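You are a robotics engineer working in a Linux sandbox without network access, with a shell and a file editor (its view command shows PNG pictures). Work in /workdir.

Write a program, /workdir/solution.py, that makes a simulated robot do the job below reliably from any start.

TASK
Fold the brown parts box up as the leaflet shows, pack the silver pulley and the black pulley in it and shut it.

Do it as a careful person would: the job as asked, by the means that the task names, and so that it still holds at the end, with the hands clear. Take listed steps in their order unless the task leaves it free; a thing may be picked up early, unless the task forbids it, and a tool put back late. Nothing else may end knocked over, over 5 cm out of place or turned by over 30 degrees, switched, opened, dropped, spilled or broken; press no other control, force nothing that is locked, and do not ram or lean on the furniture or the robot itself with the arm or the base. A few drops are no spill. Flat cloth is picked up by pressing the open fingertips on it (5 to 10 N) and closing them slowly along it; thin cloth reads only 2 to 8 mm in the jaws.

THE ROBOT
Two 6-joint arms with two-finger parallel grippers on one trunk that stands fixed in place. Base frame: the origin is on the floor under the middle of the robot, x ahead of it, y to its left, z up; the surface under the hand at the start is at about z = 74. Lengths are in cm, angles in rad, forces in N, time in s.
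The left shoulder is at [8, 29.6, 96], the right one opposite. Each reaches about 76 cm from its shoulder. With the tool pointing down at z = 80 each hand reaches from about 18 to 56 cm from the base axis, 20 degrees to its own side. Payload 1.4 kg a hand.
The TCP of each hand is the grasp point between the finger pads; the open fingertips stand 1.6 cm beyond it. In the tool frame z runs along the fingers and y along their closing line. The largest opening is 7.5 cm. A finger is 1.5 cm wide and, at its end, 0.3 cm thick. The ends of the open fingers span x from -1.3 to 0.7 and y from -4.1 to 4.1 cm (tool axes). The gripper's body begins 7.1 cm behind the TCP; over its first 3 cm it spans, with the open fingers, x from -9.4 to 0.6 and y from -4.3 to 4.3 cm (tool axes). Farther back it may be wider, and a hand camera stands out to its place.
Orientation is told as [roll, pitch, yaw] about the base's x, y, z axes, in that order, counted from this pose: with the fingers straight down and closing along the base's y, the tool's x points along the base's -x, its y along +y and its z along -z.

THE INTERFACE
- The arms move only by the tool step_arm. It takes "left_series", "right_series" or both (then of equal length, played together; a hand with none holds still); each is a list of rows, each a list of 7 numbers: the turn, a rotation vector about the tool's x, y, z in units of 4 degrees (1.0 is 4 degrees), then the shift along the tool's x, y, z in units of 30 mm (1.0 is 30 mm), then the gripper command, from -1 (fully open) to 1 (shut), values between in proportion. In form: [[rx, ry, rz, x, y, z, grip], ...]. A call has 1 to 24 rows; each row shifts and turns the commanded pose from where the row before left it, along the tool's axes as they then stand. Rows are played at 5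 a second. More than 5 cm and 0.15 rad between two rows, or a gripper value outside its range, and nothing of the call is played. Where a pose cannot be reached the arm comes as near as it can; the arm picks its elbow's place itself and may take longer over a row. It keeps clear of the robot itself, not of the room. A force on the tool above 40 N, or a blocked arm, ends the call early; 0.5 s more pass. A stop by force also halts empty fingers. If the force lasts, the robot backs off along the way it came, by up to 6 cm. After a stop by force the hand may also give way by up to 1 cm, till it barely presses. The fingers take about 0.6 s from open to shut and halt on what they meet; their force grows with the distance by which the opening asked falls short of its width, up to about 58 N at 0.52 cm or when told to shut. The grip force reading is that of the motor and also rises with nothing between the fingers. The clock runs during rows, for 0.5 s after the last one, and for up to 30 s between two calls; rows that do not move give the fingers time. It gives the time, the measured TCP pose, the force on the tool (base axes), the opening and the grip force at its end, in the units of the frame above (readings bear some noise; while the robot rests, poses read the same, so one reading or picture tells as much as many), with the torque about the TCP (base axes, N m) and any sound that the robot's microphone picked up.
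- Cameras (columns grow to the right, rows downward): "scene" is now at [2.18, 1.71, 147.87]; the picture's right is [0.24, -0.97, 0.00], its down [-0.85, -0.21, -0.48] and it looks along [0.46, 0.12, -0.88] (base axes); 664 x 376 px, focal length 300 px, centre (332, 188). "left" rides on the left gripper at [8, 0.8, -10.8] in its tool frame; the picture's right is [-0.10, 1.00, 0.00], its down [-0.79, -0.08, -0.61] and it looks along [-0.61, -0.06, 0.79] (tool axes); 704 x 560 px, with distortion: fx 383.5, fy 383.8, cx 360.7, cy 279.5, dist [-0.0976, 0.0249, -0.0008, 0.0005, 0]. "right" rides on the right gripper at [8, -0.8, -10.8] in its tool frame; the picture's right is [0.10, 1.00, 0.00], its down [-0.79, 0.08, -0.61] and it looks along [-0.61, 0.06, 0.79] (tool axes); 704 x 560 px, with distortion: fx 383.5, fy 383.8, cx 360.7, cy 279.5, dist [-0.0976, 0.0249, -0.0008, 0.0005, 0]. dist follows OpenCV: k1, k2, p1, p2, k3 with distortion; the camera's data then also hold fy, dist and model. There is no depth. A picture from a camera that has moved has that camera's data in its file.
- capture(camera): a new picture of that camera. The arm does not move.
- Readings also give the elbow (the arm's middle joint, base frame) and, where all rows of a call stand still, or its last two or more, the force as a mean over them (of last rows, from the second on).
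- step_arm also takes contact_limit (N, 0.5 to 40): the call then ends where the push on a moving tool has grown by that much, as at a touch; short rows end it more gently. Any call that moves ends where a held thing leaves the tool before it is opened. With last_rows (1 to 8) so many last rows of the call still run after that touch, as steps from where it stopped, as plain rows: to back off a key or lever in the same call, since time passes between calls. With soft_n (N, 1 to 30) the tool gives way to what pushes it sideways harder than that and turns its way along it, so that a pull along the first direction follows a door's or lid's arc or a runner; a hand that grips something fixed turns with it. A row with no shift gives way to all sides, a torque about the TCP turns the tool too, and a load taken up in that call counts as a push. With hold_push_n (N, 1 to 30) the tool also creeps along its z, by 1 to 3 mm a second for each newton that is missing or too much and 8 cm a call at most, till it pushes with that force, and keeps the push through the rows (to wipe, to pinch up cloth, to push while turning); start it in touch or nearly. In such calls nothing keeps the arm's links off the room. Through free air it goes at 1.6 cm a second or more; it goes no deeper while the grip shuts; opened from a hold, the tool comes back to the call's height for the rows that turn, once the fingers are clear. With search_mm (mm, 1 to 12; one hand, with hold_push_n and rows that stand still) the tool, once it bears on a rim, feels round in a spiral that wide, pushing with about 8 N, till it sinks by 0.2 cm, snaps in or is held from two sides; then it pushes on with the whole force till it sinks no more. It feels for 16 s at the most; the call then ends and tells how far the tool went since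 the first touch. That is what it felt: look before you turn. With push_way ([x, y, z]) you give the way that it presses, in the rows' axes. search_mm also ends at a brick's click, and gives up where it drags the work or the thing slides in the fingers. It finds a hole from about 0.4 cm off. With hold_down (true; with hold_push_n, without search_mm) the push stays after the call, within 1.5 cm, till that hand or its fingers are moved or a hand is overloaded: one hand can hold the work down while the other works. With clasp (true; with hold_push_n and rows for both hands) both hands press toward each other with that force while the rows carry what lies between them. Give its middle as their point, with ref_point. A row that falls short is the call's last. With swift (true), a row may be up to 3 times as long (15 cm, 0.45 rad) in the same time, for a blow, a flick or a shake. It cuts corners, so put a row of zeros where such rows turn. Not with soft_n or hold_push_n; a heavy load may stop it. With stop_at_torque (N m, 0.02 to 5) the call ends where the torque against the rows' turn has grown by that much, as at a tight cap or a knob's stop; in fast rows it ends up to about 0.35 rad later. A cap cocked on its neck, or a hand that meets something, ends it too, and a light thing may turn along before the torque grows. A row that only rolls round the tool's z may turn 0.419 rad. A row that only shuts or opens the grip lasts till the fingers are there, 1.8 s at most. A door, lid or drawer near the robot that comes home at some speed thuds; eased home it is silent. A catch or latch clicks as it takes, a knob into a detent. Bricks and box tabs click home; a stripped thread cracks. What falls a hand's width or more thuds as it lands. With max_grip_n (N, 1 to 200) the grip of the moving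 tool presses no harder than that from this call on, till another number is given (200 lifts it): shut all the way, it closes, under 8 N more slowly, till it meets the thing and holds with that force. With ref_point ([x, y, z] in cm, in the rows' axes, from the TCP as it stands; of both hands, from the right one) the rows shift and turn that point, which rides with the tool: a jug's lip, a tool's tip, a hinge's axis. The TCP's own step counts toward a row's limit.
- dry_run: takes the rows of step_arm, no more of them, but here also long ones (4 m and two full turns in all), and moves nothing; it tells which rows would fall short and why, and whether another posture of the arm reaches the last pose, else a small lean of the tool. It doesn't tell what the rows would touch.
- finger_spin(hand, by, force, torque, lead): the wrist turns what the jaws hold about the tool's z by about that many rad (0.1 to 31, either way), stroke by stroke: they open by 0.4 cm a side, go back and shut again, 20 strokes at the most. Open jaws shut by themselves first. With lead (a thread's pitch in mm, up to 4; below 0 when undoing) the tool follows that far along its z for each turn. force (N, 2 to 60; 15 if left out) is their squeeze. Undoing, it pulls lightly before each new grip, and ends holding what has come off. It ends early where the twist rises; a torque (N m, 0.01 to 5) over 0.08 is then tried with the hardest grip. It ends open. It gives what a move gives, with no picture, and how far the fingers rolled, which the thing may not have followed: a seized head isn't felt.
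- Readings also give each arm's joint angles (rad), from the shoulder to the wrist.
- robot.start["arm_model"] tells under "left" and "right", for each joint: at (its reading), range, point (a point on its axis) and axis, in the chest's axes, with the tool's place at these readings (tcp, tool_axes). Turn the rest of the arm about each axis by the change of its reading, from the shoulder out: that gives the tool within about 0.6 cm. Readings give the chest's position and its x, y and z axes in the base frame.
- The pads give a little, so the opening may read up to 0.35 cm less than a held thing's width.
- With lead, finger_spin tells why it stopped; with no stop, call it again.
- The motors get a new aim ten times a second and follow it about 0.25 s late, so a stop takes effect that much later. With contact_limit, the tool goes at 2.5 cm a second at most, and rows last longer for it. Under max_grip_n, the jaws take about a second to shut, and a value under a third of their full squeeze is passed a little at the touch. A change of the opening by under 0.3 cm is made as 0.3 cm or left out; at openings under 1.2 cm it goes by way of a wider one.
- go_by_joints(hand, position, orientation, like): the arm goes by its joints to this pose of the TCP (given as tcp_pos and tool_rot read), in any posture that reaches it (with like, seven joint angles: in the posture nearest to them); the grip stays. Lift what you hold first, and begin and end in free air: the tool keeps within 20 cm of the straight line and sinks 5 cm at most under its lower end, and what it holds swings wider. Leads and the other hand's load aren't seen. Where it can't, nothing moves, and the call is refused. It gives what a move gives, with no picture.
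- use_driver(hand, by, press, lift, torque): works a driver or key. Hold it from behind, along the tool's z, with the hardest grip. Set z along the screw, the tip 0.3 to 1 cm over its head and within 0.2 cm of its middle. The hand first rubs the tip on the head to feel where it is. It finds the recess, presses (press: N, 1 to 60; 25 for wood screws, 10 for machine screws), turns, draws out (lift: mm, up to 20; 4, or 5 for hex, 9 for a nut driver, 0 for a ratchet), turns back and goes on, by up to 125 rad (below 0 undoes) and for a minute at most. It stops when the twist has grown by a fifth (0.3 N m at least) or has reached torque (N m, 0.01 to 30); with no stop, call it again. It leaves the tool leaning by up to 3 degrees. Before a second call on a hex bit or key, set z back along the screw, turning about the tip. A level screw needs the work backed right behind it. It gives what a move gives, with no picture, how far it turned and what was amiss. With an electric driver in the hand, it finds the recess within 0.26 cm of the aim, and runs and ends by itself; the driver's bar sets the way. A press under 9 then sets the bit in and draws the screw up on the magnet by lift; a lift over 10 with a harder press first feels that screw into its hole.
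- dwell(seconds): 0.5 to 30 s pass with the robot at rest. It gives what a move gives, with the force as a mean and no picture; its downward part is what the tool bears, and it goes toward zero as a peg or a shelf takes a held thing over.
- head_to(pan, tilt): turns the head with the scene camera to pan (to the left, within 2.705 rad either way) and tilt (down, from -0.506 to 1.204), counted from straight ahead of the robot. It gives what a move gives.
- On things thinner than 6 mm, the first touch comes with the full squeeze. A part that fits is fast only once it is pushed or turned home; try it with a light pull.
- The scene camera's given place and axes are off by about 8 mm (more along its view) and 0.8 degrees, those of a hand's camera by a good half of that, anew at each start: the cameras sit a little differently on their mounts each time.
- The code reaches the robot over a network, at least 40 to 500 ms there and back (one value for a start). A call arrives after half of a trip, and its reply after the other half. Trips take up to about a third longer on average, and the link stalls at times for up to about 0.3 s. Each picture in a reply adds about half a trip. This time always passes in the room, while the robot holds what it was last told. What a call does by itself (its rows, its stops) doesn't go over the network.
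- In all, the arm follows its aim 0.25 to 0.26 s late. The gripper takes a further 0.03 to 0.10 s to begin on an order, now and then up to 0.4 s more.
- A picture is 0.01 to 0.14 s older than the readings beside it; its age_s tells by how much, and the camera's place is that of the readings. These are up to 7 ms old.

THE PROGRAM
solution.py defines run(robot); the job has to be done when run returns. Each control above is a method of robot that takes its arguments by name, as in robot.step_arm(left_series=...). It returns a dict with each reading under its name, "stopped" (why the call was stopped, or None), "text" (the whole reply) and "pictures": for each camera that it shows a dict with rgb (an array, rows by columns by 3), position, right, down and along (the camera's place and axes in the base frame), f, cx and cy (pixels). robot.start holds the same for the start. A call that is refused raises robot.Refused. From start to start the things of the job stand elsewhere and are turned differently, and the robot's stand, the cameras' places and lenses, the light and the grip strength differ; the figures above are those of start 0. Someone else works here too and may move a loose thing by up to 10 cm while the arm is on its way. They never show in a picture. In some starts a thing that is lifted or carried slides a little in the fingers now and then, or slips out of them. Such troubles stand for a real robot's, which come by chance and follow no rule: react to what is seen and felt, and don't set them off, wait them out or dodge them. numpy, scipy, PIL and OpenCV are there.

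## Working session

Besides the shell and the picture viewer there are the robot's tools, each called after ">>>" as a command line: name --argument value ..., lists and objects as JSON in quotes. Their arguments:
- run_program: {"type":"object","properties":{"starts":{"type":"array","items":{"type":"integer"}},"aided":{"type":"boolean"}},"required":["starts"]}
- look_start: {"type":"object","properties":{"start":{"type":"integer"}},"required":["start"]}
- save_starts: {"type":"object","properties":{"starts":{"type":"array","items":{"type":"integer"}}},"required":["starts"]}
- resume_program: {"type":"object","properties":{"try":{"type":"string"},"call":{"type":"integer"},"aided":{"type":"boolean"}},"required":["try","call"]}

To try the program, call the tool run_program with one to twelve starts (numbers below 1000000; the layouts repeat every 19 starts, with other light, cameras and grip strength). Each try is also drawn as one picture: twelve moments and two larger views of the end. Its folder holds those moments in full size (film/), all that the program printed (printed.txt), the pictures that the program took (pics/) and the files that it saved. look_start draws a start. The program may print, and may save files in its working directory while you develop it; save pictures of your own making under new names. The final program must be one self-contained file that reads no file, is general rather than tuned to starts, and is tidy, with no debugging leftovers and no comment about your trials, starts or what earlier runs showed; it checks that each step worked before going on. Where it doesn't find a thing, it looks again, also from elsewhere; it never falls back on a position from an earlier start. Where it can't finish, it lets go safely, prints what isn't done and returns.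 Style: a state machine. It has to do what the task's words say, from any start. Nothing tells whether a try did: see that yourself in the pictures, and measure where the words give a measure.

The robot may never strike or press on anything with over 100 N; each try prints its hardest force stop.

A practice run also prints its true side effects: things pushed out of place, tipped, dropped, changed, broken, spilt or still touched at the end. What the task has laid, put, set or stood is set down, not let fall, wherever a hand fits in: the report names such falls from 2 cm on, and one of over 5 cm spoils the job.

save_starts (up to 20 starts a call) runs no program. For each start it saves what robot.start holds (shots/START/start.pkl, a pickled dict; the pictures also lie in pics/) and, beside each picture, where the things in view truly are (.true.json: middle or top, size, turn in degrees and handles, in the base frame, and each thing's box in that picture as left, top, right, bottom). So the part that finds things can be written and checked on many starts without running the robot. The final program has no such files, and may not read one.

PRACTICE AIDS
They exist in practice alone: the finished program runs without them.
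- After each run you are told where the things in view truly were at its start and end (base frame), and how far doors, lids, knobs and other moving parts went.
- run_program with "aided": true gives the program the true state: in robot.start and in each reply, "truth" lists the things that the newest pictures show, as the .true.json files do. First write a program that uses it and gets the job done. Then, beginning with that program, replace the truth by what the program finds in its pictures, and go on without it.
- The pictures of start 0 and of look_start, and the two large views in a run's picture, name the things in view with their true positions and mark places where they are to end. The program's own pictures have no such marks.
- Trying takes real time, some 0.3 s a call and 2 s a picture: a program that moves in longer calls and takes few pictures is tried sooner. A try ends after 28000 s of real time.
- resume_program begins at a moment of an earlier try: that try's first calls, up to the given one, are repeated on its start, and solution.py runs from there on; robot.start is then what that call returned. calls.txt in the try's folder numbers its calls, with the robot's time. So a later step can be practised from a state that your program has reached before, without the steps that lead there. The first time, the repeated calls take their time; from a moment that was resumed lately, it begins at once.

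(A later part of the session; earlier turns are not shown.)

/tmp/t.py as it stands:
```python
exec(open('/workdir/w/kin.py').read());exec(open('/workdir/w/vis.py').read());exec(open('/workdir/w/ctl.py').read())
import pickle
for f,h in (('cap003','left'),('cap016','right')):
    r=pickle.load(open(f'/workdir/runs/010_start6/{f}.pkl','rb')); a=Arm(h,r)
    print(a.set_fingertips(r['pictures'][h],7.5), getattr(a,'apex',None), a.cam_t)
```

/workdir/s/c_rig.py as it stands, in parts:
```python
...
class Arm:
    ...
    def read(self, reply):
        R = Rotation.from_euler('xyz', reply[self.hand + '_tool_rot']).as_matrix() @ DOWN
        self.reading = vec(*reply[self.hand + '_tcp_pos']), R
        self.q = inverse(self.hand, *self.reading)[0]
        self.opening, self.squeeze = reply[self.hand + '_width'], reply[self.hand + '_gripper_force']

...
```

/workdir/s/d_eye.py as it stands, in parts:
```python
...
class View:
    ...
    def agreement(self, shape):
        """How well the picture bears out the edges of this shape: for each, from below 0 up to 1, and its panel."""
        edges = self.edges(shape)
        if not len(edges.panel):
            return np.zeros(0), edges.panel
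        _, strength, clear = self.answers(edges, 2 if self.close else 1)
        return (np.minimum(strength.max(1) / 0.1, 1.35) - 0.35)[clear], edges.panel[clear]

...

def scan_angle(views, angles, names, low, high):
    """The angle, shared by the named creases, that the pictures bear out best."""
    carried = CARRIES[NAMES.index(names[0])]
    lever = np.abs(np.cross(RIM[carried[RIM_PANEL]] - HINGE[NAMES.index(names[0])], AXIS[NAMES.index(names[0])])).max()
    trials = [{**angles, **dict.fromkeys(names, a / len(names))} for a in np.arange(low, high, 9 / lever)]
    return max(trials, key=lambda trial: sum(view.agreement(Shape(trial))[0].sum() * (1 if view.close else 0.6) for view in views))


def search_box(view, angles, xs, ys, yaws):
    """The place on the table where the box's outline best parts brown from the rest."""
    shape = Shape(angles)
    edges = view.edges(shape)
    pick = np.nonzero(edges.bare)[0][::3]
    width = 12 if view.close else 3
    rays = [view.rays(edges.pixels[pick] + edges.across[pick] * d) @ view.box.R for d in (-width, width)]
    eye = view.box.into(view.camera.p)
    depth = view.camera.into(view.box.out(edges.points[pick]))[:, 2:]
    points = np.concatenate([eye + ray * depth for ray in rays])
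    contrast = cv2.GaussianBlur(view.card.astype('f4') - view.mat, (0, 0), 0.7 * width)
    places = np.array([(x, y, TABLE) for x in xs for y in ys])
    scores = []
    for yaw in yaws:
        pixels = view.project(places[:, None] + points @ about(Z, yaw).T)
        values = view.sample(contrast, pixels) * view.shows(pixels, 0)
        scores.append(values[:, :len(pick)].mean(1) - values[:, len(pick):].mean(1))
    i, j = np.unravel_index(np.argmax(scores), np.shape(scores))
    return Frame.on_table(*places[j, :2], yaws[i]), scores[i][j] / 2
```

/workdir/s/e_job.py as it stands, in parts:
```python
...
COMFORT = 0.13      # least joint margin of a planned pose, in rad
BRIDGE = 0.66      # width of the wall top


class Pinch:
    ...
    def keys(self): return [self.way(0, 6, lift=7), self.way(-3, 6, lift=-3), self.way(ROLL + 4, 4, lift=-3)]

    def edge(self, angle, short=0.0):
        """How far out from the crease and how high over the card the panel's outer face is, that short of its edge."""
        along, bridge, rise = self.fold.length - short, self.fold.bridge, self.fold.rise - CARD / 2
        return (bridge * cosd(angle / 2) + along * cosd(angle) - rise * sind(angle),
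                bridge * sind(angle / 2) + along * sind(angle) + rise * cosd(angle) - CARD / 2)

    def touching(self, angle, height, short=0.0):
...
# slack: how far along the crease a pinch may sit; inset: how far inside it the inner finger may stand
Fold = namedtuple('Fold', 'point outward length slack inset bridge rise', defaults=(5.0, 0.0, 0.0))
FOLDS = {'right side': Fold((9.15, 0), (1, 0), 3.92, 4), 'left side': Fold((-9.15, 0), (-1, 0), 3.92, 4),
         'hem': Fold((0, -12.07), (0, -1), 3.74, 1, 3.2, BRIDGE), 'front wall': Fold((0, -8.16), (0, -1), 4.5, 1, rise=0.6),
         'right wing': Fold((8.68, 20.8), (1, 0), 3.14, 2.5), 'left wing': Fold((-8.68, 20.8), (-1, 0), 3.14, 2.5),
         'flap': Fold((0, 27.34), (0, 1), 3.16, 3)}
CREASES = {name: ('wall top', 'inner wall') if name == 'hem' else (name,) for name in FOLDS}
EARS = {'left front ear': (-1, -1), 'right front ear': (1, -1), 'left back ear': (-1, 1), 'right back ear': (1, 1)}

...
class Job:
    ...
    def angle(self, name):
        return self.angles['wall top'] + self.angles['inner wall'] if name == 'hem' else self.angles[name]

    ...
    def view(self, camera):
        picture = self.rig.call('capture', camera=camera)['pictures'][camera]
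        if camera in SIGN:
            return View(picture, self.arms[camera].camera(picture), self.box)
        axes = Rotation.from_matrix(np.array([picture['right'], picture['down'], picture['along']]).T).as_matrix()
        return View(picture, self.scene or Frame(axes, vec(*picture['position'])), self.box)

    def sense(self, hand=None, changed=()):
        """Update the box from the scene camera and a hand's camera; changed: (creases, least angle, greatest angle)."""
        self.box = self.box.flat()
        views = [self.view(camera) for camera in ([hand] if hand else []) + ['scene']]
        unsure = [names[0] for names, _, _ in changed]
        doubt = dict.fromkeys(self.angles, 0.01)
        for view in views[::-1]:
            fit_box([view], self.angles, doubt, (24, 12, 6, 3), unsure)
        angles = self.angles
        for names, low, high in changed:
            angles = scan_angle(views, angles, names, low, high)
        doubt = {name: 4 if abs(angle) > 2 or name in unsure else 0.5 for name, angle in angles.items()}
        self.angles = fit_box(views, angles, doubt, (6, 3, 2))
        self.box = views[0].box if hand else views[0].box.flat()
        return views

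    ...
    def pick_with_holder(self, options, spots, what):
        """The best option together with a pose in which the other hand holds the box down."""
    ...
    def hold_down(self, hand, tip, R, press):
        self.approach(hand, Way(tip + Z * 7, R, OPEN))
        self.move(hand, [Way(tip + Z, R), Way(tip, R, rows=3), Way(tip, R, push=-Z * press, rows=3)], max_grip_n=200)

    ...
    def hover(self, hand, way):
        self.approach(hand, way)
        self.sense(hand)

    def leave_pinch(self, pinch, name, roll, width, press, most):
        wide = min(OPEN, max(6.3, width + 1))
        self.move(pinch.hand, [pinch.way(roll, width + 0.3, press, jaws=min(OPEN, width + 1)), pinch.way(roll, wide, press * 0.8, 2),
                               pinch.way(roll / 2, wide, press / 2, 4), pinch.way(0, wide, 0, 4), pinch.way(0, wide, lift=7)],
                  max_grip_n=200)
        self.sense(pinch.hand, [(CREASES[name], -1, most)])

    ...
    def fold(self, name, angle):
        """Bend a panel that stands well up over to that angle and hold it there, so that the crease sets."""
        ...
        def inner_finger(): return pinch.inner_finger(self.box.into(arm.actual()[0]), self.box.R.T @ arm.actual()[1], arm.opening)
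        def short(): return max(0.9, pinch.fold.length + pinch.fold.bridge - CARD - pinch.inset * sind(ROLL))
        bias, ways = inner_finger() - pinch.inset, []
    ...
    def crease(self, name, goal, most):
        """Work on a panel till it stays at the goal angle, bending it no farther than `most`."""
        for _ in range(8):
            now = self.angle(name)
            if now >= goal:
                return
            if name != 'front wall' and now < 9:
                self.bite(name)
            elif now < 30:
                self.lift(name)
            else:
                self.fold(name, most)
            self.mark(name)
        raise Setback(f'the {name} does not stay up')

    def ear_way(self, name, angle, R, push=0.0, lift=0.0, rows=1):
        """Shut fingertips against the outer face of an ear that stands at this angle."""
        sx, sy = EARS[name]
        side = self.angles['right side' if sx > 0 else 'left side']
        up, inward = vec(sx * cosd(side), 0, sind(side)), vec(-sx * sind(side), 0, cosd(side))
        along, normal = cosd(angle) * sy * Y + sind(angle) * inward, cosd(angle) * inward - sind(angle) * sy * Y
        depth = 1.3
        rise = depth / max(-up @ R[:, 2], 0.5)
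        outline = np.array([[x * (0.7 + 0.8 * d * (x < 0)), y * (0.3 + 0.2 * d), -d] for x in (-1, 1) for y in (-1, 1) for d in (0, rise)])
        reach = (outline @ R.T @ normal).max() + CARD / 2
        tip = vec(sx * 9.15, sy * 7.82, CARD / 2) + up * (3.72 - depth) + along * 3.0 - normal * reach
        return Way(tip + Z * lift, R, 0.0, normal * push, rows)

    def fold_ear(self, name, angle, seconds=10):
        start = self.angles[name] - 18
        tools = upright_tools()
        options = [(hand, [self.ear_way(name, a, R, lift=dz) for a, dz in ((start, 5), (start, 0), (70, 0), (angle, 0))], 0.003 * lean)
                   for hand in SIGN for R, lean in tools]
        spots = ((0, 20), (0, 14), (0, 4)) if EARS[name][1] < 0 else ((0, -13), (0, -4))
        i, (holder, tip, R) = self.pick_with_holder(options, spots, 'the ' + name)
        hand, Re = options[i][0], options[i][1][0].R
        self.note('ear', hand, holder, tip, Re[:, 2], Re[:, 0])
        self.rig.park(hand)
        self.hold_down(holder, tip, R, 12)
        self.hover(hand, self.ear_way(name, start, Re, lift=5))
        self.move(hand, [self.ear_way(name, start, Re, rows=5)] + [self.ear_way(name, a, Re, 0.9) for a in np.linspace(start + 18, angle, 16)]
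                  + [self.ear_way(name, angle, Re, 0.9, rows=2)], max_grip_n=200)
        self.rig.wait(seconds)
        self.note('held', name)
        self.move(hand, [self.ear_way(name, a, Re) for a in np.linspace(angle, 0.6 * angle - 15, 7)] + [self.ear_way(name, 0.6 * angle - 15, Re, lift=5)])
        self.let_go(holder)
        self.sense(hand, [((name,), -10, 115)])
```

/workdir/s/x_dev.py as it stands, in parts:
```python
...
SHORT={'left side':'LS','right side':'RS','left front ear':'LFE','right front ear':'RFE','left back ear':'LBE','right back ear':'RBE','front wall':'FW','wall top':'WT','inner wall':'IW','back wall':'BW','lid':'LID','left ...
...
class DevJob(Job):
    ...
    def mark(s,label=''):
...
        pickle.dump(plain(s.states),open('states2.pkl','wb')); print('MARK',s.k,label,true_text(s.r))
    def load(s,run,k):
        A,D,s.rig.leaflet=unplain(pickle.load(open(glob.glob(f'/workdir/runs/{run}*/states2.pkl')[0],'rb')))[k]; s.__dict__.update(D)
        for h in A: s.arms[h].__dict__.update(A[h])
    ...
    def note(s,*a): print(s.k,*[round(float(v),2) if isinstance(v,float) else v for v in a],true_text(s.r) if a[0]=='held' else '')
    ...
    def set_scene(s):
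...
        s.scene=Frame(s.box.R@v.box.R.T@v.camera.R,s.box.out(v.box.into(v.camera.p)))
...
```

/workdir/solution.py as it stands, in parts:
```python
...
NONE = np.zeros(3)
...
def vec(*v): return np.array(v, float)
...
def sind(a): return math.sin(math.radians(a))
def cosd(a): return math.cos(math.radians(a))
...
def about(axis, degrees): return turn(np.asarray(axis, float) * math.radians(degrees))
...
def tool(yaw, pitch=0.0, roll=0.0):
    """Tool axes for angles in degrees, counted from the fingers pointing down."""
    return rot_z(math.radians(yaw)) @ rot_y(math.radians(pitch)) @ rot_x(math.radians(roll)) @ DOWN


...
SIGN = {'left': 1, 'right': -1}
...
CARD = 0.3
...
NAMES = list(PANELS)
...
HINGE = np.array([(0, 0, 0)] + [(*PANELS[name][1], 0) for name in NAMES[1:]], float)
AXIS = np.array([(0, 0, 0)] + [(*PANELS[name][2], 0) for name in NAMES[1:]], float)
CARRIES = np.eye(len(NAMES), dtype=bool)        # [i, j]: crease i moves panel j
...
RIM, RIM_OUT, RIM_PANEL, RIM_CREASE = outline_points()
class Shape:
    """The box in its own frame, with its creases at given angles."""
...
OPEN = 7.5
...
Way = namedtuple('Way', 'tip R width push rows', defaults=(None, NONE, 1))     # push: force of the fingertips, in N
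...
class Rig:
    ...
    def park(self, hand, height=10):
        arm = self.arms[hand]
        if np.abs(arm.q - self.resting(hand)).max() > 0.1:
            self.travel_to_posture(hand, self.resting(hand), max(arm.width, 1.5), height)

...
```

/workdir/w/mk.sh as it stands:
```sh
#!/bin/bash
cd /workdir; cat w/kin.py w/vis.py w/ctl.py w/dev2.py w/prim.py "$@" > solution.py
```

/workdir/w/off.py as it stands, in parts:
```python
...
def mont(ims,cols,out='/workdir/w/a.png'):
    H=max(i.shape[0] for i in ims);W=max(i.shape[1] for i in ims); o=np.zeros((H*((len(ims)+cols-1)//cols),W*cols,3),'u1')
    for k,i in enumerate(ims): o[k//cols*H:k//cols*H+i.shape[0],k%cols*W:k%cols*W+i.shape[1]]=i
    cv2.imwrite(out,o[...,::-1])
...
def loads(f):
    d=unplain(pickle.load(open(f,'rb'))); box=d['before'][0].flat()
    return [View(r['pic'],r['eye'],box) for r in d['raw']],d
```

```bash
cd /workdir; cat s/x_dev.py s/t.py; cat w/off.py
```

```text
import pickle, glob
np.set_printoptions(precision=2,suppress=True,linewidth=200)
SHORT={'left side':'LS','right side':'RS','left front ear':'LFE','right front ear':'RFE','left back ear':'LBE','right back ear':'RBE','front wall':'FW','wall top':'WT','inner wall':'IW','back wall':'BW','lid':'LID','left wing':'LW','right wing':'RW','flap':'FL'}
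STD=('clock','left_','right_','chest','head pan','left joints','right joints','stops so far')
def notes(r): return ' | '.join(l for l in r['text'].split('\n') if not l.startswith(STD))
def true_state(r):
    A={}; box=None; P={}
    for t in r.get('truth') or []:
        n=t['name']; m=n[16:].replace('lid ','') if n[16:]!='lid' else 'lid'
        if n=='brown parts box': box=(*t['centre'],t['yaw'],t['tilt'])
        elif m in SHORT: A[m]=t['now']
        elif 'pulley' in n: P[n.split()[0]]=t['centre']
    return box,A,P
def true_frame(r):
    T={t['name']:t for t in r['truth']}; a=[];b=[]
    for n,k,v in (('','centre',(0,0)),(' left side','pivot',(-9.15,0)),(' right side','pivot',(9.15,0)),(' front wall','pivot',(0,-8.16)),(' back wall','pivot',(0,8.16))):
        n='brown parts box'+n
        if n in T: a.append(complex(*v)); b.append(complex(*T[n][k][:2]))
    if len(a)<2: return None
    a=np.array(a);b=np.array(b); z=np.sum((b-b.mean())*np.conj(a-a.mean())); z/=abs(z); c=b.mean()-z*a.mean()
    return Frame.on_table(c.real,c.imag,math.degrees(np.angle(z)))
def true_text(r):
    box,A,P=true_state(r)
    return ' '.join(f'{SHORT[k]}={A[k]:.0f}' for k in SHORT if k in A and abs(A[k])>1.5)+' B'+str(box).replace(' ','')
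class DevJob(Job):
    verbose=False
    def __init__(s,robot,run=None,k=0):
        super().__init__(robot); s.k=k; s.r=robot.start; s.states={}; call=s.rig.call
        def logged(name,**kw):
            try: r=call(name,**kw)
            finally: s.k+=1
            s.r={**s.r,**r}
            if name!='capture' and notes(r) and name!='go_by_joints': print('   NOTE',s.k,notes(r)[:250])
            if s.verbose and name=='step_arm': s.show(*[h for h in SIGN if h+'_series' in kw])
            return r
        s.rig.call=logged
        if run: s.load(run,k)
    def show(s,*hands):
        for h in hands:
            a=s.arms[h]; tip,R=a.actual()
            print(' ',s.k,h[0],'to',s.box.into(a.goal[0]),'err',(tip-a.goal[0])@s.box.R,(np.degrees(rotvec(R@a.goal[1].T))@s.box.R).round(1),'w%.1f g%.1f'%(a.opening,a.squeeze),true_text(s.r))
    def mark(s,label=''):
        s.states[s.k]=({h:dict(a.__dict__) for h,a in s.arms.items()},{k:v for k,v in s.__dict__.items() if k not in('rig','arms','r','states','k','verbose','raw','tA','tB')},s.rig.leaflet)
        pickle.dump(plain(s.states),open('states2.pkl','wb')); print('MARK',s.k,label,true_text(s.r))
    def load(s,run,k):
        A,D,s.rig.leaflet=unplain(pickle.load(open(glob.glob(f'/workdir/runs/{run}*/states2.pkl')[0],'rb')))[k]; s.__dict__.update(D)
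        for h in A: s.arms[h].__dict__.update(A[h])
    def load_old(s,run,k):
        A,bp,bR=pickle.load(open(f'/workdir/runs/{run}/states.pkl','rb'))[k]; s.k=k
        for h,o in A.items():
            a=s.arms[h]; a.offset,a.shift,a.apex,a.eye=o['offset'],o['shift'],o['apex'],Frame(o['cam_R'],o['cam_t']); a.stand_still()
    def note(s,*a): print(s.k,*[round(float(v),2) if isinstance(v,float) else v for v in a],true_text(s.r) if a[0]=='held' else '')
    trust=True
    def view(s,camera):
        v=super().view(camera); s.raw.append(dict(cam=camera,pic=dict(s.r['pictures'][camera]),eye=v.camera)); s.tA.update(true_state(s.r)[1]); s.tB=true_frame(s.r) or s.tB
        return v
    raw=[]; tA={}; tB=None
    def sense(s,hand=None,changed=()):
        s.raw=[]; s.tA={}; before=(s.box,dict(s.angles))
        try: views=super().sense(hand,changed)
        finally: pickle.dump(plain(dict(raw=s.raw,before=before,changed=changed,box=s.tB,angles=s.tA)),open(f'sense_{s.k:03d}.pkl','wb'))
        bad={k:(s.angles[k],v) for k,v in s.tA.items() if abs(s.angles[k]-v)>3.5 and k not in('wall top','inner wall')}
        if 'wall top' in s.tA and 'inner wall' in s.tA and abs(s.angle('hem')-s.tA['wall top']-s.tA['inner wall'])>4: bad.update({k:(s.angles[k],s.tA[k]) for k in('wall top','inner wall')})
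        sh=Shape(s.angles); ag=[v.agreement(sh)[0] for v in views]
        if bad or changed or s.verbose or ag[0].mean()<0.3: print('  see',s.k,hand,(s.tB.into(s.box.p) if s.tB else None),' '.join('%d/%.2f'%(len(a),a.mean()) for a in ag if len(a)),*[f'{SHORT[n[0]]}={sum(s.angles[m] for m in n):.0f}' for n,_,_ in changed],*[f'BAD {SHORT[k]} {a:.0f} true {b:.0f}' for k,(a,b) in bad.items()])
        if s.trust:
            for k,(a,b) in bad.items():
                if abs(a-b)>7: s.angles[k]=b
        return views
    def truth(s):
        s.rig.call('capture',camera='scene'); s.box=true_frame(s.r) or s.box; s.angles.update(true_state(s.r)[1])
    def set_scene(s):
        s.scene=None; s.truth(); v=s.view('scene'); v.play=vec(.015,.015,.06,1.5,1.5,1); fit_box([v],s.angles,dict.fromkeys(s.angles,0.01),(24,12,6,3,2))
        s.scene=Frame(s.box.R@v.box.R.T@v.camera.R,s.box.out(v.box.into(v.camera.p)))
def plain(o):
    if isinstance(o,tuple) and hasattr(o,'_fields'): return ('@nt',type(o).__name__,[plain(v) for v in o])
    if isinstance(o,dict): return {k:plain(v) for k,v in o.items()}
    if isinstance(o,(list,tuple)): return type(o)(plain(v) for v in o)
    return o
def unplain(o):
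    if isinstance(o,tuple) and len(o)==3 and isinstance(o[0],str) and o[0]=='@nt': return globals()[o[1]](*[unplain(v) for v in o[2]])
    if isinstance(o,dict): return {k:unplain(v) for k,v in o.items()}
    if isinstance(o,(list,tuple)): return type(o)(unplain(v) for v in o)
    return o
def run(robot):
    j=DevJob(robot,'042',120); j.set_scene()
    for n in ('left front ear','right back ear','left back ear'):
        j.fold_ear(n,140); j.mark(n)
    j.crease('hem',85,165)
    j.crease('front wall',42,88)
import sys,glob,pickle,time
src=''.join(open(f).read() for f in sorted(glob.glob('/workdir/s/[a-x]_*.py')))
exec(src)
def loadv(f):
    d=unplain(pickle.load(open(f,'rb'))); p=d['pic']
    cam=d['eye'] or Frame(np.array([p['right'],p['down'],p['along']]).T,p['position'])
    return View(p,cam,d['box']),d
def draw(v,angles,sc=1):
    im=cv2.resize(v.rgb,None,fx=sc,fy=sc,interpolation=cv2.INTER_CUBIC); sh=Shape(angles); e=v.edges(sh)
    if not len(e.panel): return im
    _,st,cl=v.answers(e,2 if v.close else 1)
    for p,s,c,b,g in zip(e.pixels,st.max(1),cl,e.bare,e.sign):
        col=(0,0,255) if not c else (255,0,0) if s<0.035 else (0,255,0) if b else (255,255,0) if g==1 else (0,255,255) if g<0 else (255,255,255)
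        cv2.circle(im,tuple(np.round(((p+.5)*sc-.5)*16).astype(int).tolist()),int(14 if sc==1 else 20),col,-1,cv2.LINE_AA,4)
    return im
def mont(ims,cols,out='/workdir/w/a.png'):
    H=max(i.shape[0] for i in ims);W=max(i.shape[1] for i in ims); o=np.zeros((H*((len(ims)+cols-1)//cols),W*cols,3),'u1')
    for k,i in enumerate(ims): o[k//cols*H:k//cols*H+i.shape[0],k%cols*W:k%cols*W+i.shape[1]]=i
    cv2.imwrite(out,o[...,::-1])
def ang(A): return ' '.join(f'{SHORT[k]}={A[k]:.1f}' for k in A if abs(A[k])>1.5)
def loads(f):
    d=unplain(pickle.load(open(f,'rb'))); box=d['before'][0].flat()
    return [View(r['pic'],r['eye'],box) for r in d['raw']],d
```

```bash
cd /workdir; ls runs/050_start6 runs/050_start6/film runs/050_start6/pics | head -90; sed -n 118,136p runs/050_start6/calls.txt | cut -c1-220
```

```text
runs/050_start6:
calls.txt
film
film.png
pics
printed.txt
sense_127.pkl
sense_133.pkl
sense_140.pkl
sense_146.pkl
sense_152.pkl
sense_158.pkl
sense_162.pkl
sense_169.pkl
sense_172.pkl
sense_179.pkl
sense_182.pkl
sense_188.pkl
sense_191.pkl
sense_197.pkl
sense_200.pkl
sense_208.pkl
sense_211.pkl
sense_219.pkl
sense_222.pkl
sense_230.pkl
sense_233.pkl
sense_241.pkl
solution.py
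states2.pkl

runs/050_start6/film:
00_331s.png
01_332s.png
02_366s.png
03_407s.png
04_454s.png
05_481s.png
06_507s.png
07_554s.png
08_591s.png
09_627s.png
10_664s.png
11_700s.png

runs/050_start6/pics:
162_scene.json
162_scene.png
163_scene.json
163_scene.png
164_scene.json
164_scene.png
168_right.json
168_right.png
169_scene.json
169_scene.png
175_right.json
175_right.png
176_scene.json
176_scene.png
182_left.json
182_left.png
183_scene.json
183_scene.png
189_left.json
189_left.png
190_scene.json
190_scene.png
195_left.json
195_left.png
196_scene.json
196_scene.png
201_left.json
201_left.png
202_scene.json
202_scene.png
205_left.json
205_left.png
206_scene.json
206_scene.png
213_left.json
213_left.png
214_scene.json
214_scene.png
216_left.json
216_left.png
217_scene.json
217_scene.png
223_left.json
223_left.png
118 327.7 s dwell
119 331.2 s step_arm
120 331.4 s capture
121 331.7 s capture
122 331.9 s capture
123 337.2 s step_arm
124 339.7 s step_arm
125 344.4 s step_arm
126 344.6 s capture
127 344.9 s capture
128 350.5 s step_arm
129 361.1 s dwell
130 363.6 s step_arm
131 365.9 s step_arm
132 366.1 s capture
133 366.5 s capture
134 370.8 s step_arm
135 376.4 s step_arm
136 377.5 s step_arm
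```

```bash
cd /workdir; python3 -c "
import json,glob
for f in sorted(glob.glob('shots/6/pics/*scene*.true.json')):
    d=json.load(open(f))
    for t in d if isinstance(d,list) else d['truth']: print(json.dumps(t)[:420])
"
```

```text
Traceback (most recent call last):
  File "<string>", line 5, in <module>
    for t in d if isinstance(d,list) else d['truth']: print(json.dumps(t)[:420])
                                          ~^^^^^^^^^
KeyError: 'truth'
```

```bash
cd /workdir; python3 -c "
import json,glob
for f in sorted(glob.glob('shots/6/pics/*scene*.true.json')):
    d=json.load(open(f)); print(d.keys())
    for k,v in d.items():
        if isinstance(v,list):
            for t in v: print(json.dumps(t)[:520])
        else: print(k,v)
"; cat > w/e.py <<'E'
exec(open('/workdir/w/off.py').read())
ims=[]
for k in (127,133):
    V,d=loads(f'/workdir/runs/050_start6/sense_{k}.pkl')
    ims+= [v.rgb for v in V]
mont(ims,2)
E
python3 w/e.py
```

```text
dict_keys(['time_s', 'things'])
time_s 0.0
{"name": "brown parts box", "centre": [34.8, 3.3, 74.1], "size": [18.3, 16.3, 0.3], "yaw": -19.0, "tilt": 0, "foot_top_z": [74.0, 74.3], "box": [253, 170, 318, 232]}
{"name": "silver pulley", "centre": [51.8, -10.0, 75.3], "size": [5.4, 5.4, 2.6], "yaw": 134.0, "tilt": 0, "foot_top_z": [74.0, 76.6], "box": [310, 134, 327, 152]}
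{"name": "brown parts box inside", "top": [34.9, 3.5, 74.3], "size": [15.6, 12.6], "yaw": -19.0}
{"name": "black pulley", "centre": [29.3, -18.9, 75.3], "size": [5.0, 5.0, 2.6], "yaw": 109.0, "tilt": 0, "foot_top_z": [74.0, 76.6], "box": [355, 189, 373, 208]}
{"name": "brown parts box left back ear", "centre": [27.6, 16.4, 74.1], "handles": [[28.9, 17.7, 74.1]], "moves": "turns", "axis": [0.95, -0.32, 0.0], "pivot": [26.8, 14.3, 74.1], "now": 0.0, "shut_open": [90.0, 0.0], "box": [236, 226, 254, 239]}
{"name": "brown parts box back wall", "centre": [38.1, 12.9, 74.1], "moves": "turns", "axis": [0.95, -0.32, 0.0], "pivot": [37.5, 11.1, 74.1], "now": -0.0, "shut_open": [90.0, 0.0], "box": [239, 169, 266, 226]}
{"name": "brown parts box left side", "centre": [24.3, 6.9, 74.1], "moves": "turns", "axis": [0.32, 0.95, 0.0], "pivot": [26.2, 6.3, 74.1], "now": 0.0, "shut_open": [90.0, 0.0], "box": [251, 226, 309, 245]}
{"name": "brown parts box left lid wing", "centre": [31.7, 25.5, 74.1], "handles": [[31.1, 26.6, 74.1]], "moves": "turns", "axis": [0.32, 0.95, 0.0], "pivot": [33.0, 24.8, 74.1], "now": 0.0, "shut_open": [90.0, 0.0], "box": [190, 219, 238, 233]}
{"name": "brown parts box lid", "centre": [41.2, 22.0, 74.1], "moves": "turns", "axis": [0.95, -0.32, 0.0], "pivot": [38.7, 14.7, 74.1], "now": 0.0, "shut_open": [90.0, 0.0], "box": [188, 169, 249, 224]}
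{"name": "brown parts box inner wall", "centre": [30.1, -10.5, 74.1], "handles": [[29.7, -11.6, 74.1]], "moves": "turns", "axis": [-0.95, 0.32, 0.0], "pivot": [30.7, -8.7, 74.1], "now": 0.0, "shut_open": [90.0, 0.0], "box": [327, 177, 345, 233]}
{"name": "brown parts box right back ear", "centre": [48.6, 9.3, 74.1], "handles": [[48.7, 10.9, 74.1]], "moves": "turns", "axis": [0.95, -0.32, 0.0], "pivot": [47.9, 7.1, 74.1], "now": 0.0, "shut_open": [90.0, 0.0], "box": [254, 159, 269, 169]}
{"name": "brown parts box left front ear", "centre": [21.0, -2.8, 74.1], "handles": [[21.2, -4.8, 74.1]], "moves": "turns", "axis": [-0.95, 0.32, 0.0], "pivot": [21.7, -0.5, 74.1], "now": 0.0, "shut_open": [90.0, 0.0], "box": [308, 233, 327, 246]}
{"name": "brown parts box wall top", "centre": [30.8, -8.4, 74.1], "moves": "turns", "axis": [-0.95, 0.32, 0.0], "pivot": [30.9, -8.1, 74.1], "now": 0.0, "shut_open": [90.0, 0.0], "box": [324, 176, 332, 232]}
{"name": "brown parts box front wall", "centre": [31.6, -6.3, 74.1], "moves": "turns", "axis": [-0.95, 0.32, 0.0], "pivot": [32.2, -4.4, 74.1], "now": -0.0, "shut_open": [90.0, 0.0], "box": [310, 174, 331, 233]}
{"name": "brown parts box right side", "centre": [45.3, -0.3, 74.1], "moves": "turns", "axis": [-0.32, -0.95, 0.0], "pivot": [43.5, 0.4, 74.1], "now": 0.0, "shut_open": [90.0, 0.0], "box": [267, 159, 318, 174]}
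{"name": "brown parts box right lid wing", "centre": [50.9, 19.0, 74.1], "handles": [[52.0, 19.5, 74.1]], "moves": "turns", "axis": [-0.32, -0.95, 0.0], "pivot": [49.4, 19.2, 74.1], "now": 0.0, "shut_open": [90.0, 0.0], "box": [239, 160, 244, 169]}
```

View /workdir/w/a.png

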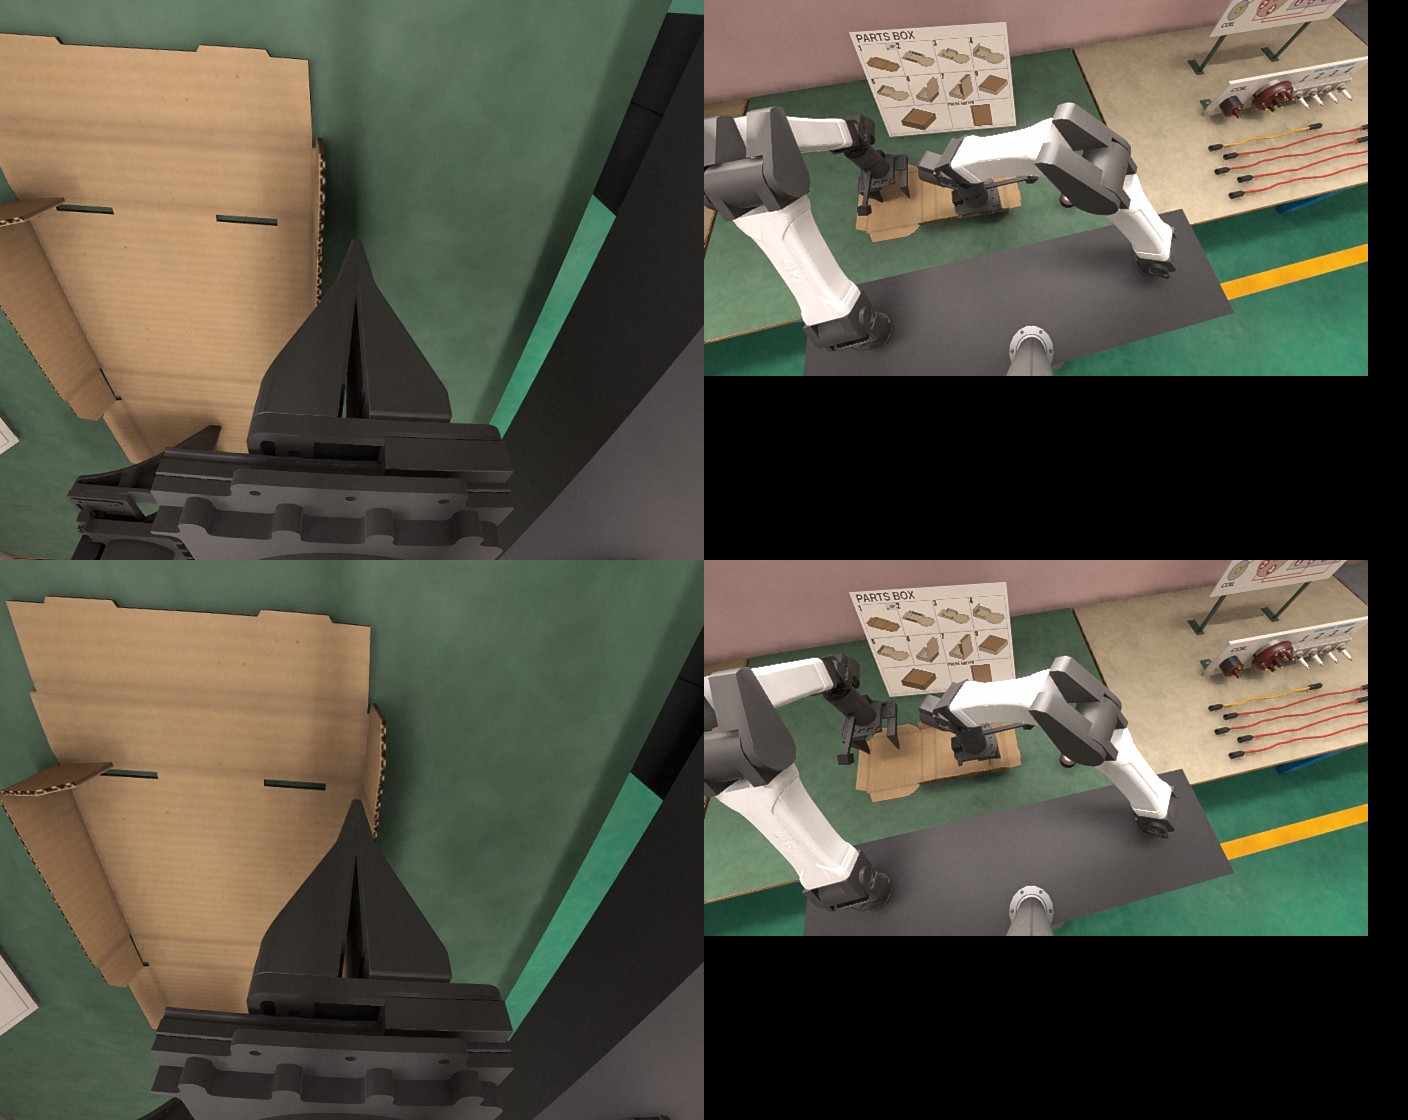

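```bash
cd /workdir; python3 - <<'E'
import re
p='s/e_job.py'; s=open(p).read()
s=s.replace("BRIDGE = 0.66      # width of the wall top\n","BRIDGE = 0.66       # width of the wall top\n")
s=s.replace('''        along, bridge, rise = self.fold.length - short, self.fold.bridge, self.fold.rise - CARD / 2
        return (bridge * cosd(angle / 2) + along * cosd(angle) - rise * sind(angle),
                bridge * sind(angle / 2) + along * sind(angle) + rise * cosd(angle) - CARD / 2)
''','''        along = self.fold.length - short
        return along * cosd(angle) + CARD / 2 * sind(angle), along * sind(angle) - CARD / 2 * (1 + cosd(angle))
''')
s=s.replace("'point outward length slack inset bridge rise', defaults=(5.0, 0.0, 0.0))","'point outward length slack inset', defaults=(5.0,))")
s=s.replace("""'hem': Fold((0, -12.07), (0, -1), 3.74, 1, 3.2, BRIDGE), 'front wall': Fold((0, -8.16), (0, -1), 4.5, 1, rise=0.6),""",
"""'inner wall': Fold((0, -12.73), (0, -1), 3.74, 1, 3.9), 'front wall': Fold((0, -8.16), (0, -1), 4.7, 1),""")
s=s.replace("CREASES = {name: ('wall top', 'inner wall') if name == 'hem' else (name,) for name in FOLDS}\n","")
s=s.replace("return self.angles['wall top'] + self.angles['inner wall'] if name == 'hem' else self.angles[name]","return self.angles[name] + (self.angles['wall top'] if name == 'inner wall' else 0)")
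s=s.replace("changed: (creases, least angle, greatest angle)","changed: (crease, least angle, greatest angle)")
s=s.replace("unsure = [names[0] for names, _, _ in changed]","unsure = [name for name, _, _ in changed]")
s=s.replace("""        for names, low, high in changed:
            angles = scan_angle(views, angles, names, low, high)""","""        for name, low, high in changed:
            angles = scan_angle(views, angles, name, low, high)""")
s=s.replace("self.sense(pinch.hand, [(CREASES[name], -1, most)])","self.sense(pinch.hand, [(name, -1, most)] + [('wall top', 0, most / 2)] * (name == 'inner wall'))")
s=s.replace("pinch.fold.length + pinch.fold.bridge - CARD","pinch.fold.length - CARD")
s=s.replace("if name != 'front wall' and now < 9:","if now < 9:")
s=s.replace("self.sense(hand, [((name,), -10, 115)])","self.sense(hand, [(name, -10, 115)])")
s=s.replace("""        reach = (outline @ R.T @ normal).max() + CARD / 2
        tip = vec(sx * 9.15, sy * 7.82, CARD / 2) + up * (3.72 - depth) + along * 3.0 - normal * reach
""","""        reach, lever = (outline @ R.T @ normal).max() + CARD / 2, 2.4 - (outline @ R.T @ along).min()
        tip = vec(sx * 9.15, sy * 7.82, CARD / 2) + up * (3.72 - depth) + along * lever - normal * reach
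""")
s=s.replace("((start, 5), (start, 0), (70, 0), (angle, 0))], 0.003 * lean)","((start, 5), (start, 0), (70, 0), (angle, 0))],\n                    0.003 * lean + 0.1 * max(0, R[1, 0] * EARS[name][1]))")
s+='''
    def lock_way(self, R, wall, lean, width, push=NONE, rows=1, back=0.0, jaws=None):
        """The outer fingertip on the front wall, which stands at `wall`, with the hand leaning outward."""
        Q = about(X, lean)
        outer = vec(0.8 * R[0, 0], -8.16, CARD / 2) + about(X, -wall) @ vec(0, -2.5, -CARD / 2)
        return Way(outer + Q @ vec(0, width / 2, back), Q @ R, width if jaws is None else jaws, push, rows)

    def lock(self):
        """Stand the front wall up and roll the inner wall over the ears, till its tabs are in the slots."""
        wall, lean = self.angles['front wall'] - 14, 38
        tools = [tool(yaw, pitch) for yaw in (0, 180) for pitch in (0, -12, 12)]
        options = [(hand, [self.lock_way(R, wall, lean, OPEN, back=6), self.lock_way(R, 90, lean, OPEN), self.lock_way(R, 90, -18, 1)],
                    0.3 * abs(R[2, 0])) for hand in SIGN for R in tools]
        i, (holder, tip, Rh) = self.pick_with_holder(options, ((0, 4), (0, 6), (0, 10)), 'the front wall')
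        hand, R = options[i][0], tools[i % len(tools)]
        self.note('lock', hand, holder, tip, R[:, 0], Rh[:, 0], Rh[:, 2])
        self.rig.park(hand)
        self.hold_down(holder, tip, Rh, 22)
        self.hover(hand, self.lock_way(R, wall, lean, OPEN, back=6))
        self.lock_state = hand, R, holder
        self.mark('lock hover')
'''
open(p,'w').write(s)
p='s/d_eye.py'; s=open(p).read()
a=s.index('def scan_angle'); b=s.index('def search_box')
s=s[:a]+'''def scan_angle(views, angles, name, low, high):
    """The angle of one crease that the pictures bear out best; the wall top turns under an inner wall that keeps its slope."""
    i = NAMES.index(name)
    lever = 1.5 if name == 'wall top' else np.abs(np.cross(RIM[CARRIES[i][RIM_PANEL]] - HINGE[i], AXIS[i])).max()
    trials = [{**angles, 'inner wall': angles['inner wall'] + (name == 'wall top') * (angles[name] - a), name: a}
              for a in np.arange(low, high, 9 / lever)]
    return max(trials, key=lambda trial: sum(view.agreement(Shape(trial))[0].sum() * (1 if view.close else 0.6) for view in views))


'''+s[b:]
open(p,'w').write(s)
p='s/x_dev.py'; s=open(p).read()
s=s.replace("abs(s.angle('hem')-s.tA","abs(s.angle('inner wall')-s.tA")
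s=s.replace("*[f'{SHORT[n[0]]}={sum(s.angles[m] for m in n):.0f}' for n,_,_ in changed]","*[f'{SHORT[n]}={s.angles[n]:.0f}' for n,_,_ in changed]")
open(p,'w').write(s)
E
cat > s/t.py <<'E'
def run(robot):
    j=DevJob(robot,'042',120); j.set_scene()
    for n in ('left front ear','right back ear','left back ear'):
        j.fold_ear(n,140); j.mark(n)
    j.crease('inner wall',72,150)
    j.crease('front wall',42,88)
    j.lock()
E
cat s/mk.sh; sh s/mk.sh; python3 -c "
exec(open('solution.py').read())
print(about(X,-50)@vec(0,-2.5,-.15), about(X,38)@vec(0,1,0),about(X,38)@vec(0,0,1))"
```

```text
#!/bin/bash
cd /workdir; cat s/[a-w]_*.py s/x_dev.py s/t.py > solution.py; python3 -c "import ast;ast.parse(open('solution.py').read())"
[ 0.   -1.72  1.82] [0.   0.79 0.62] [ 0.   -0.62  0.79]
```

>>> resume_program --try "042_start6" --call 120 --aided true

```text
start 6: the program crashed; ended at 665 s after 114 calls; force stops 0; side effects: none; picture: runs/051_start6/film.png
truly, at the start (base frame, cm): brown parts box middle [34.8, 3.3, 74.1], turned -19.0 degrees; silver pulley middle [51.8, -10.0, 75.3], turned 134.0 degrees; brown parts box inside top [34.9, 3.5, 74.3], turned -19.0 degrees; black pulley middle [29.3, -18.9, 75.3], turned 109.0 degrees; brown parts box left back ear middle [27.6, 16.4, 74.1], turned to 0.0 degrees (shut 90.0, open 0.0); brown parts box back wall middle [38.1, 12.9, 74.1], turned to -0.0 degrees (shut 90.0, open 0.0); brown parts box left side middle [24.3, 6.9, 74.1], turned to 0.0 degrees (shut 90.0, open 0.0); brown parts box left lid wing middle [31.7, 25.5, 74.1], turned to 0.0 degrees (shut 90.0, open 0.0); brown parts box lid middle [41.2, 22.0, 74.1], turned to 0.0 degrees (shut 90.0, open 0.0); brown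 parts box inner wall middle [30.1, -10.5, 74.1], turned to 0.0 degrees (shut 90.0, open 0.0); brown parts box right back ear middle [48.6, 9.3, 74.1], turned to 0.0 degrees (shut 90.0, open 0.0); brown parts box left front ear middle [21.0, -2.8, 74.1], turned to 0.0 degrees (shut 90.0, open 0.0); brown parts box wall top middle [30.8, -8.4, 74.1], turned to 0.0 degrees (shut 90.0, open 0.0); brown parts box front wall middle [31.6, -6.3, 74.1], turned to -0.0 degrees (shut 90.0, open 0.0); brown parts box right side middle [45.3, -0.3, 74.1], turned to 0.0 degrees (shut 90.0, open 0.0); brown parts box right lid wing middle [50.9, 19.0, 74.1], turned to 0.0 degrees (shut 90.0, open 0.0)
truly, at the end (base frame, cm): brown parts box middle [41.5, 13.4, 74.2], turned -4.0 degrees; silver pulley middle [51.8, -10.0, 75.3], turned 134.0 degrees; brown parts box inside top [41.5, 13.6, 74.3], turned -4.0 degrees; black pulley middle [29.3, -18.9, 75.3], turned 109.0 degrees; brown parts box inner wall middle [40.8, 3.1, 78.9], turned to 80.6 degrees (shut 90.0, open 0.0); brown parts box wall top middle [40.7, 2.2, 77.1], turned to 0.9 degrees (shut 90.0, open 0.0); brown parts box front wall middle [40.8, 3.9, 75.5], turned to 43.1 degrees (shut 90.0, open 0.0); brown parts box right front ear middle [48.4, 4.5, 76.7], turned to 76.0 degrees (shut 90.0, open 0.0); brown parts box left front ear middle [33.5, 5.6, 76.6], turned to 77.7 degrees (shut 90.0, open 0.0); brown parts box right side middle [51.2, 12.8, 76.0], turned to 72.5 degrees (shut 90.0, open 0.0); brown parts box left side middle [31.8, 14.1, 76.1], turned to 75.1 degrees (shut 90.0, open 0.0); brown parts box right back ear middle [49.6, 21.0, 76.7], turned to 83.3 degrees (shut 90.0, open 0.0); brown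 parts box left back ear middle [34.5, 22.1, 76.6], turned to 80.3 degrees (shut 90.0, open 0.0); brown parts box back wall middle [42.1, 23.5, 74.2], turned to 0.0 degrees (shut 90.0, open 0.0); leaflet middle [71.7, 10.3, 87.3], turned -97.0 degrees; brown parts box lid middle [42.8, 33.1, 74.2], turned to -0.0 degrees (shut 90.0, open 0.0)
truly, parts that move: brown parts box left back ear turns from 90 (shut) to 0 (open) degrees: 0 at the start, -0.5 to 136.5 on the way, 80.3 at the end; brown parts box back wall turns from 90 (shut) to 0 (open) degrees: -0 at the start, -0.4 to 0.1 on the way, 0 at the end; brown parts box left side turns from 90 (shut) to 0 (open) degrees: 0 at the start, 0 to 81.3 on the way, 75.1 at the end; brown parts box left lid wing turns from 90 (shut) to 0 (open) degrees: 0 at the start, 0 to 0 on the way, 0 at the end; brown parts box lid turns from 90 (shut) to 0 (open) degrees: 0 at the start, -0.2 to 0.1 on the way, -0 at the end; brown parts box inner wall turns from 90 (shut) to 0 (open) degrees: 0 at the start, 0 to 138.7 on the way, 80.6 at the end; brown parts box right back ear turns from 90 (shut) to 0 (open) degrees: 0 at the start, 0 to 141.4 on the way, 83.3 at the end; brown parts box left front ear turns from 90 (shut) to 0 (open) degrees: 0 at the start, -0.5 to 131.3 on the way, 77.7 at the end
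76 LBE=80 RBE=84 IW=52 B(41.3,12.7,74.2,-4.0,0)
196 pinch inner wall left [  0.   -12.73   0.3 ] 0.0 
201 held inset 3.72 3.72 0.1 LS=75 RS=76 LFE=77 RFE=76 LBE=80 RBE=84 WT=10 IW=105 B(41.3,12.7,74.2,-4.0,0)
202 held inset 3.42 2.44 0.0 LS=75 RS=76 LFE=77 RFE=76 LBE=80 RBE=84 WT=10 IW=125 B(41.3,12.7,74.2,-4.0,0)
204 held inner wall 1.89 0.0 LS=75 RS=76 LFE=77 RFE=76 LBE=80 RBE=84 WT=5 IW=138 B(41.3,12.7,74.2,-4.0,0)
  see 207 left [0.16 0.11 0.05] 338/0.23 347/0.51 IW=80 WT=0
MARK 207 inner wall LS=75 RS=76 LFE=77 RFE=76 LBE=80 RBE=84 IW=80 B(41.3,12.7,74.2,-4.0,0)
207 pinch front wall left [ 1.   -8.16  0.3 ] 0.0 
  see 210 left [0.27 0.27 0.01] 363/0.26 364/0.50
213 held front wall 3.65 LS=75 RS=76 LFE=77 RFE=76 LBE=80 RBE=83 FW=34 WT=9 IW=101 B(41.4,12.7,74.1,-4.0,0)
  see 216 left [ 0.22  0.1  -0.03] 347/0.23 322/0.43 FW=11 BAD WT 0 true 1 BAD IW 77 true 80
MARK 216 front wall LS=75 RS=76 LFE=77 RFE=76 LBE=80 RBE=83 FW=11 IW=80 B(41.4,13.2,74.2,-4.0,0)
216 pinch front wall left [ 1.   -8.16  0.3 ] 0.0 
  see 219 left [ 0.33  0.24 -0.29] 344/0.29 340/0.41 BAD WT 0 true 1 BAD IW 78 true 80
222 held front wall LS=75 RS=74 LFE=80 RFE=79 LBE=80 RBE=83 FW=61 WT=3 IW=85 B(41.4,13.0,74.1,-4.0,0)
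  see 225 left [ 0.27  0.15 -0.1 ] 361/0.26 326/0.46 FW=23 BAD FW 23 true 34
MARK 225 front wall LS=75 RS=74 LFE=78 RFE=76 LBE=80 RBE=83 FW=34 IW=81 B(41.4,13.1,74.2,-4.0,0)
225 pinch front wall left [ 1.   -8.16  0.3 ] 0.0 
  see 228 left [ 0.2   0.13 -0.05] 428/0.28 411/0.32
231 held front wall 4.58 0.7 LS=75 RS=72 LFE=85 RFE=84 LBE=80 RBE=83 FW=76 IW=81 B(41.4,13.4,74.1,-4.0,0)
  see 234 left [ 0.19  0.13 -0.01] 446/0.30 420/0.41 FW=44
MARK 234 front wall LS=75 RS=72 LFE=78 RFE=76 LBE=80 RBE=83 FW=43 IW=81 B(41.5,13.4,74.2,-4.0,0)
Traceback (most recent call last):
  File "solution.py", line 991, in run
    j.lock()
    ~~~~~~^^
  File "solution.py", line 893, in lock
    i, (holder, tip, Rh) = self.pick_with_holder(options, ((0, 4), (0, 6), (0, 10)), 'the front wall')
                           ~~~~~~~~~~~~~~~~~~~~~^^^^^^^^^^^^^^^^^^^^^^^^^^^^^^^^^^^^^^^^^^^^^^^^^^^^^^
  File "solution.py", line 699, in pick_with_holder
    raise Setback(f'the hands cannot work together at {what}')
<run_path>.Setback: the hands cannot work together at the front wall
```

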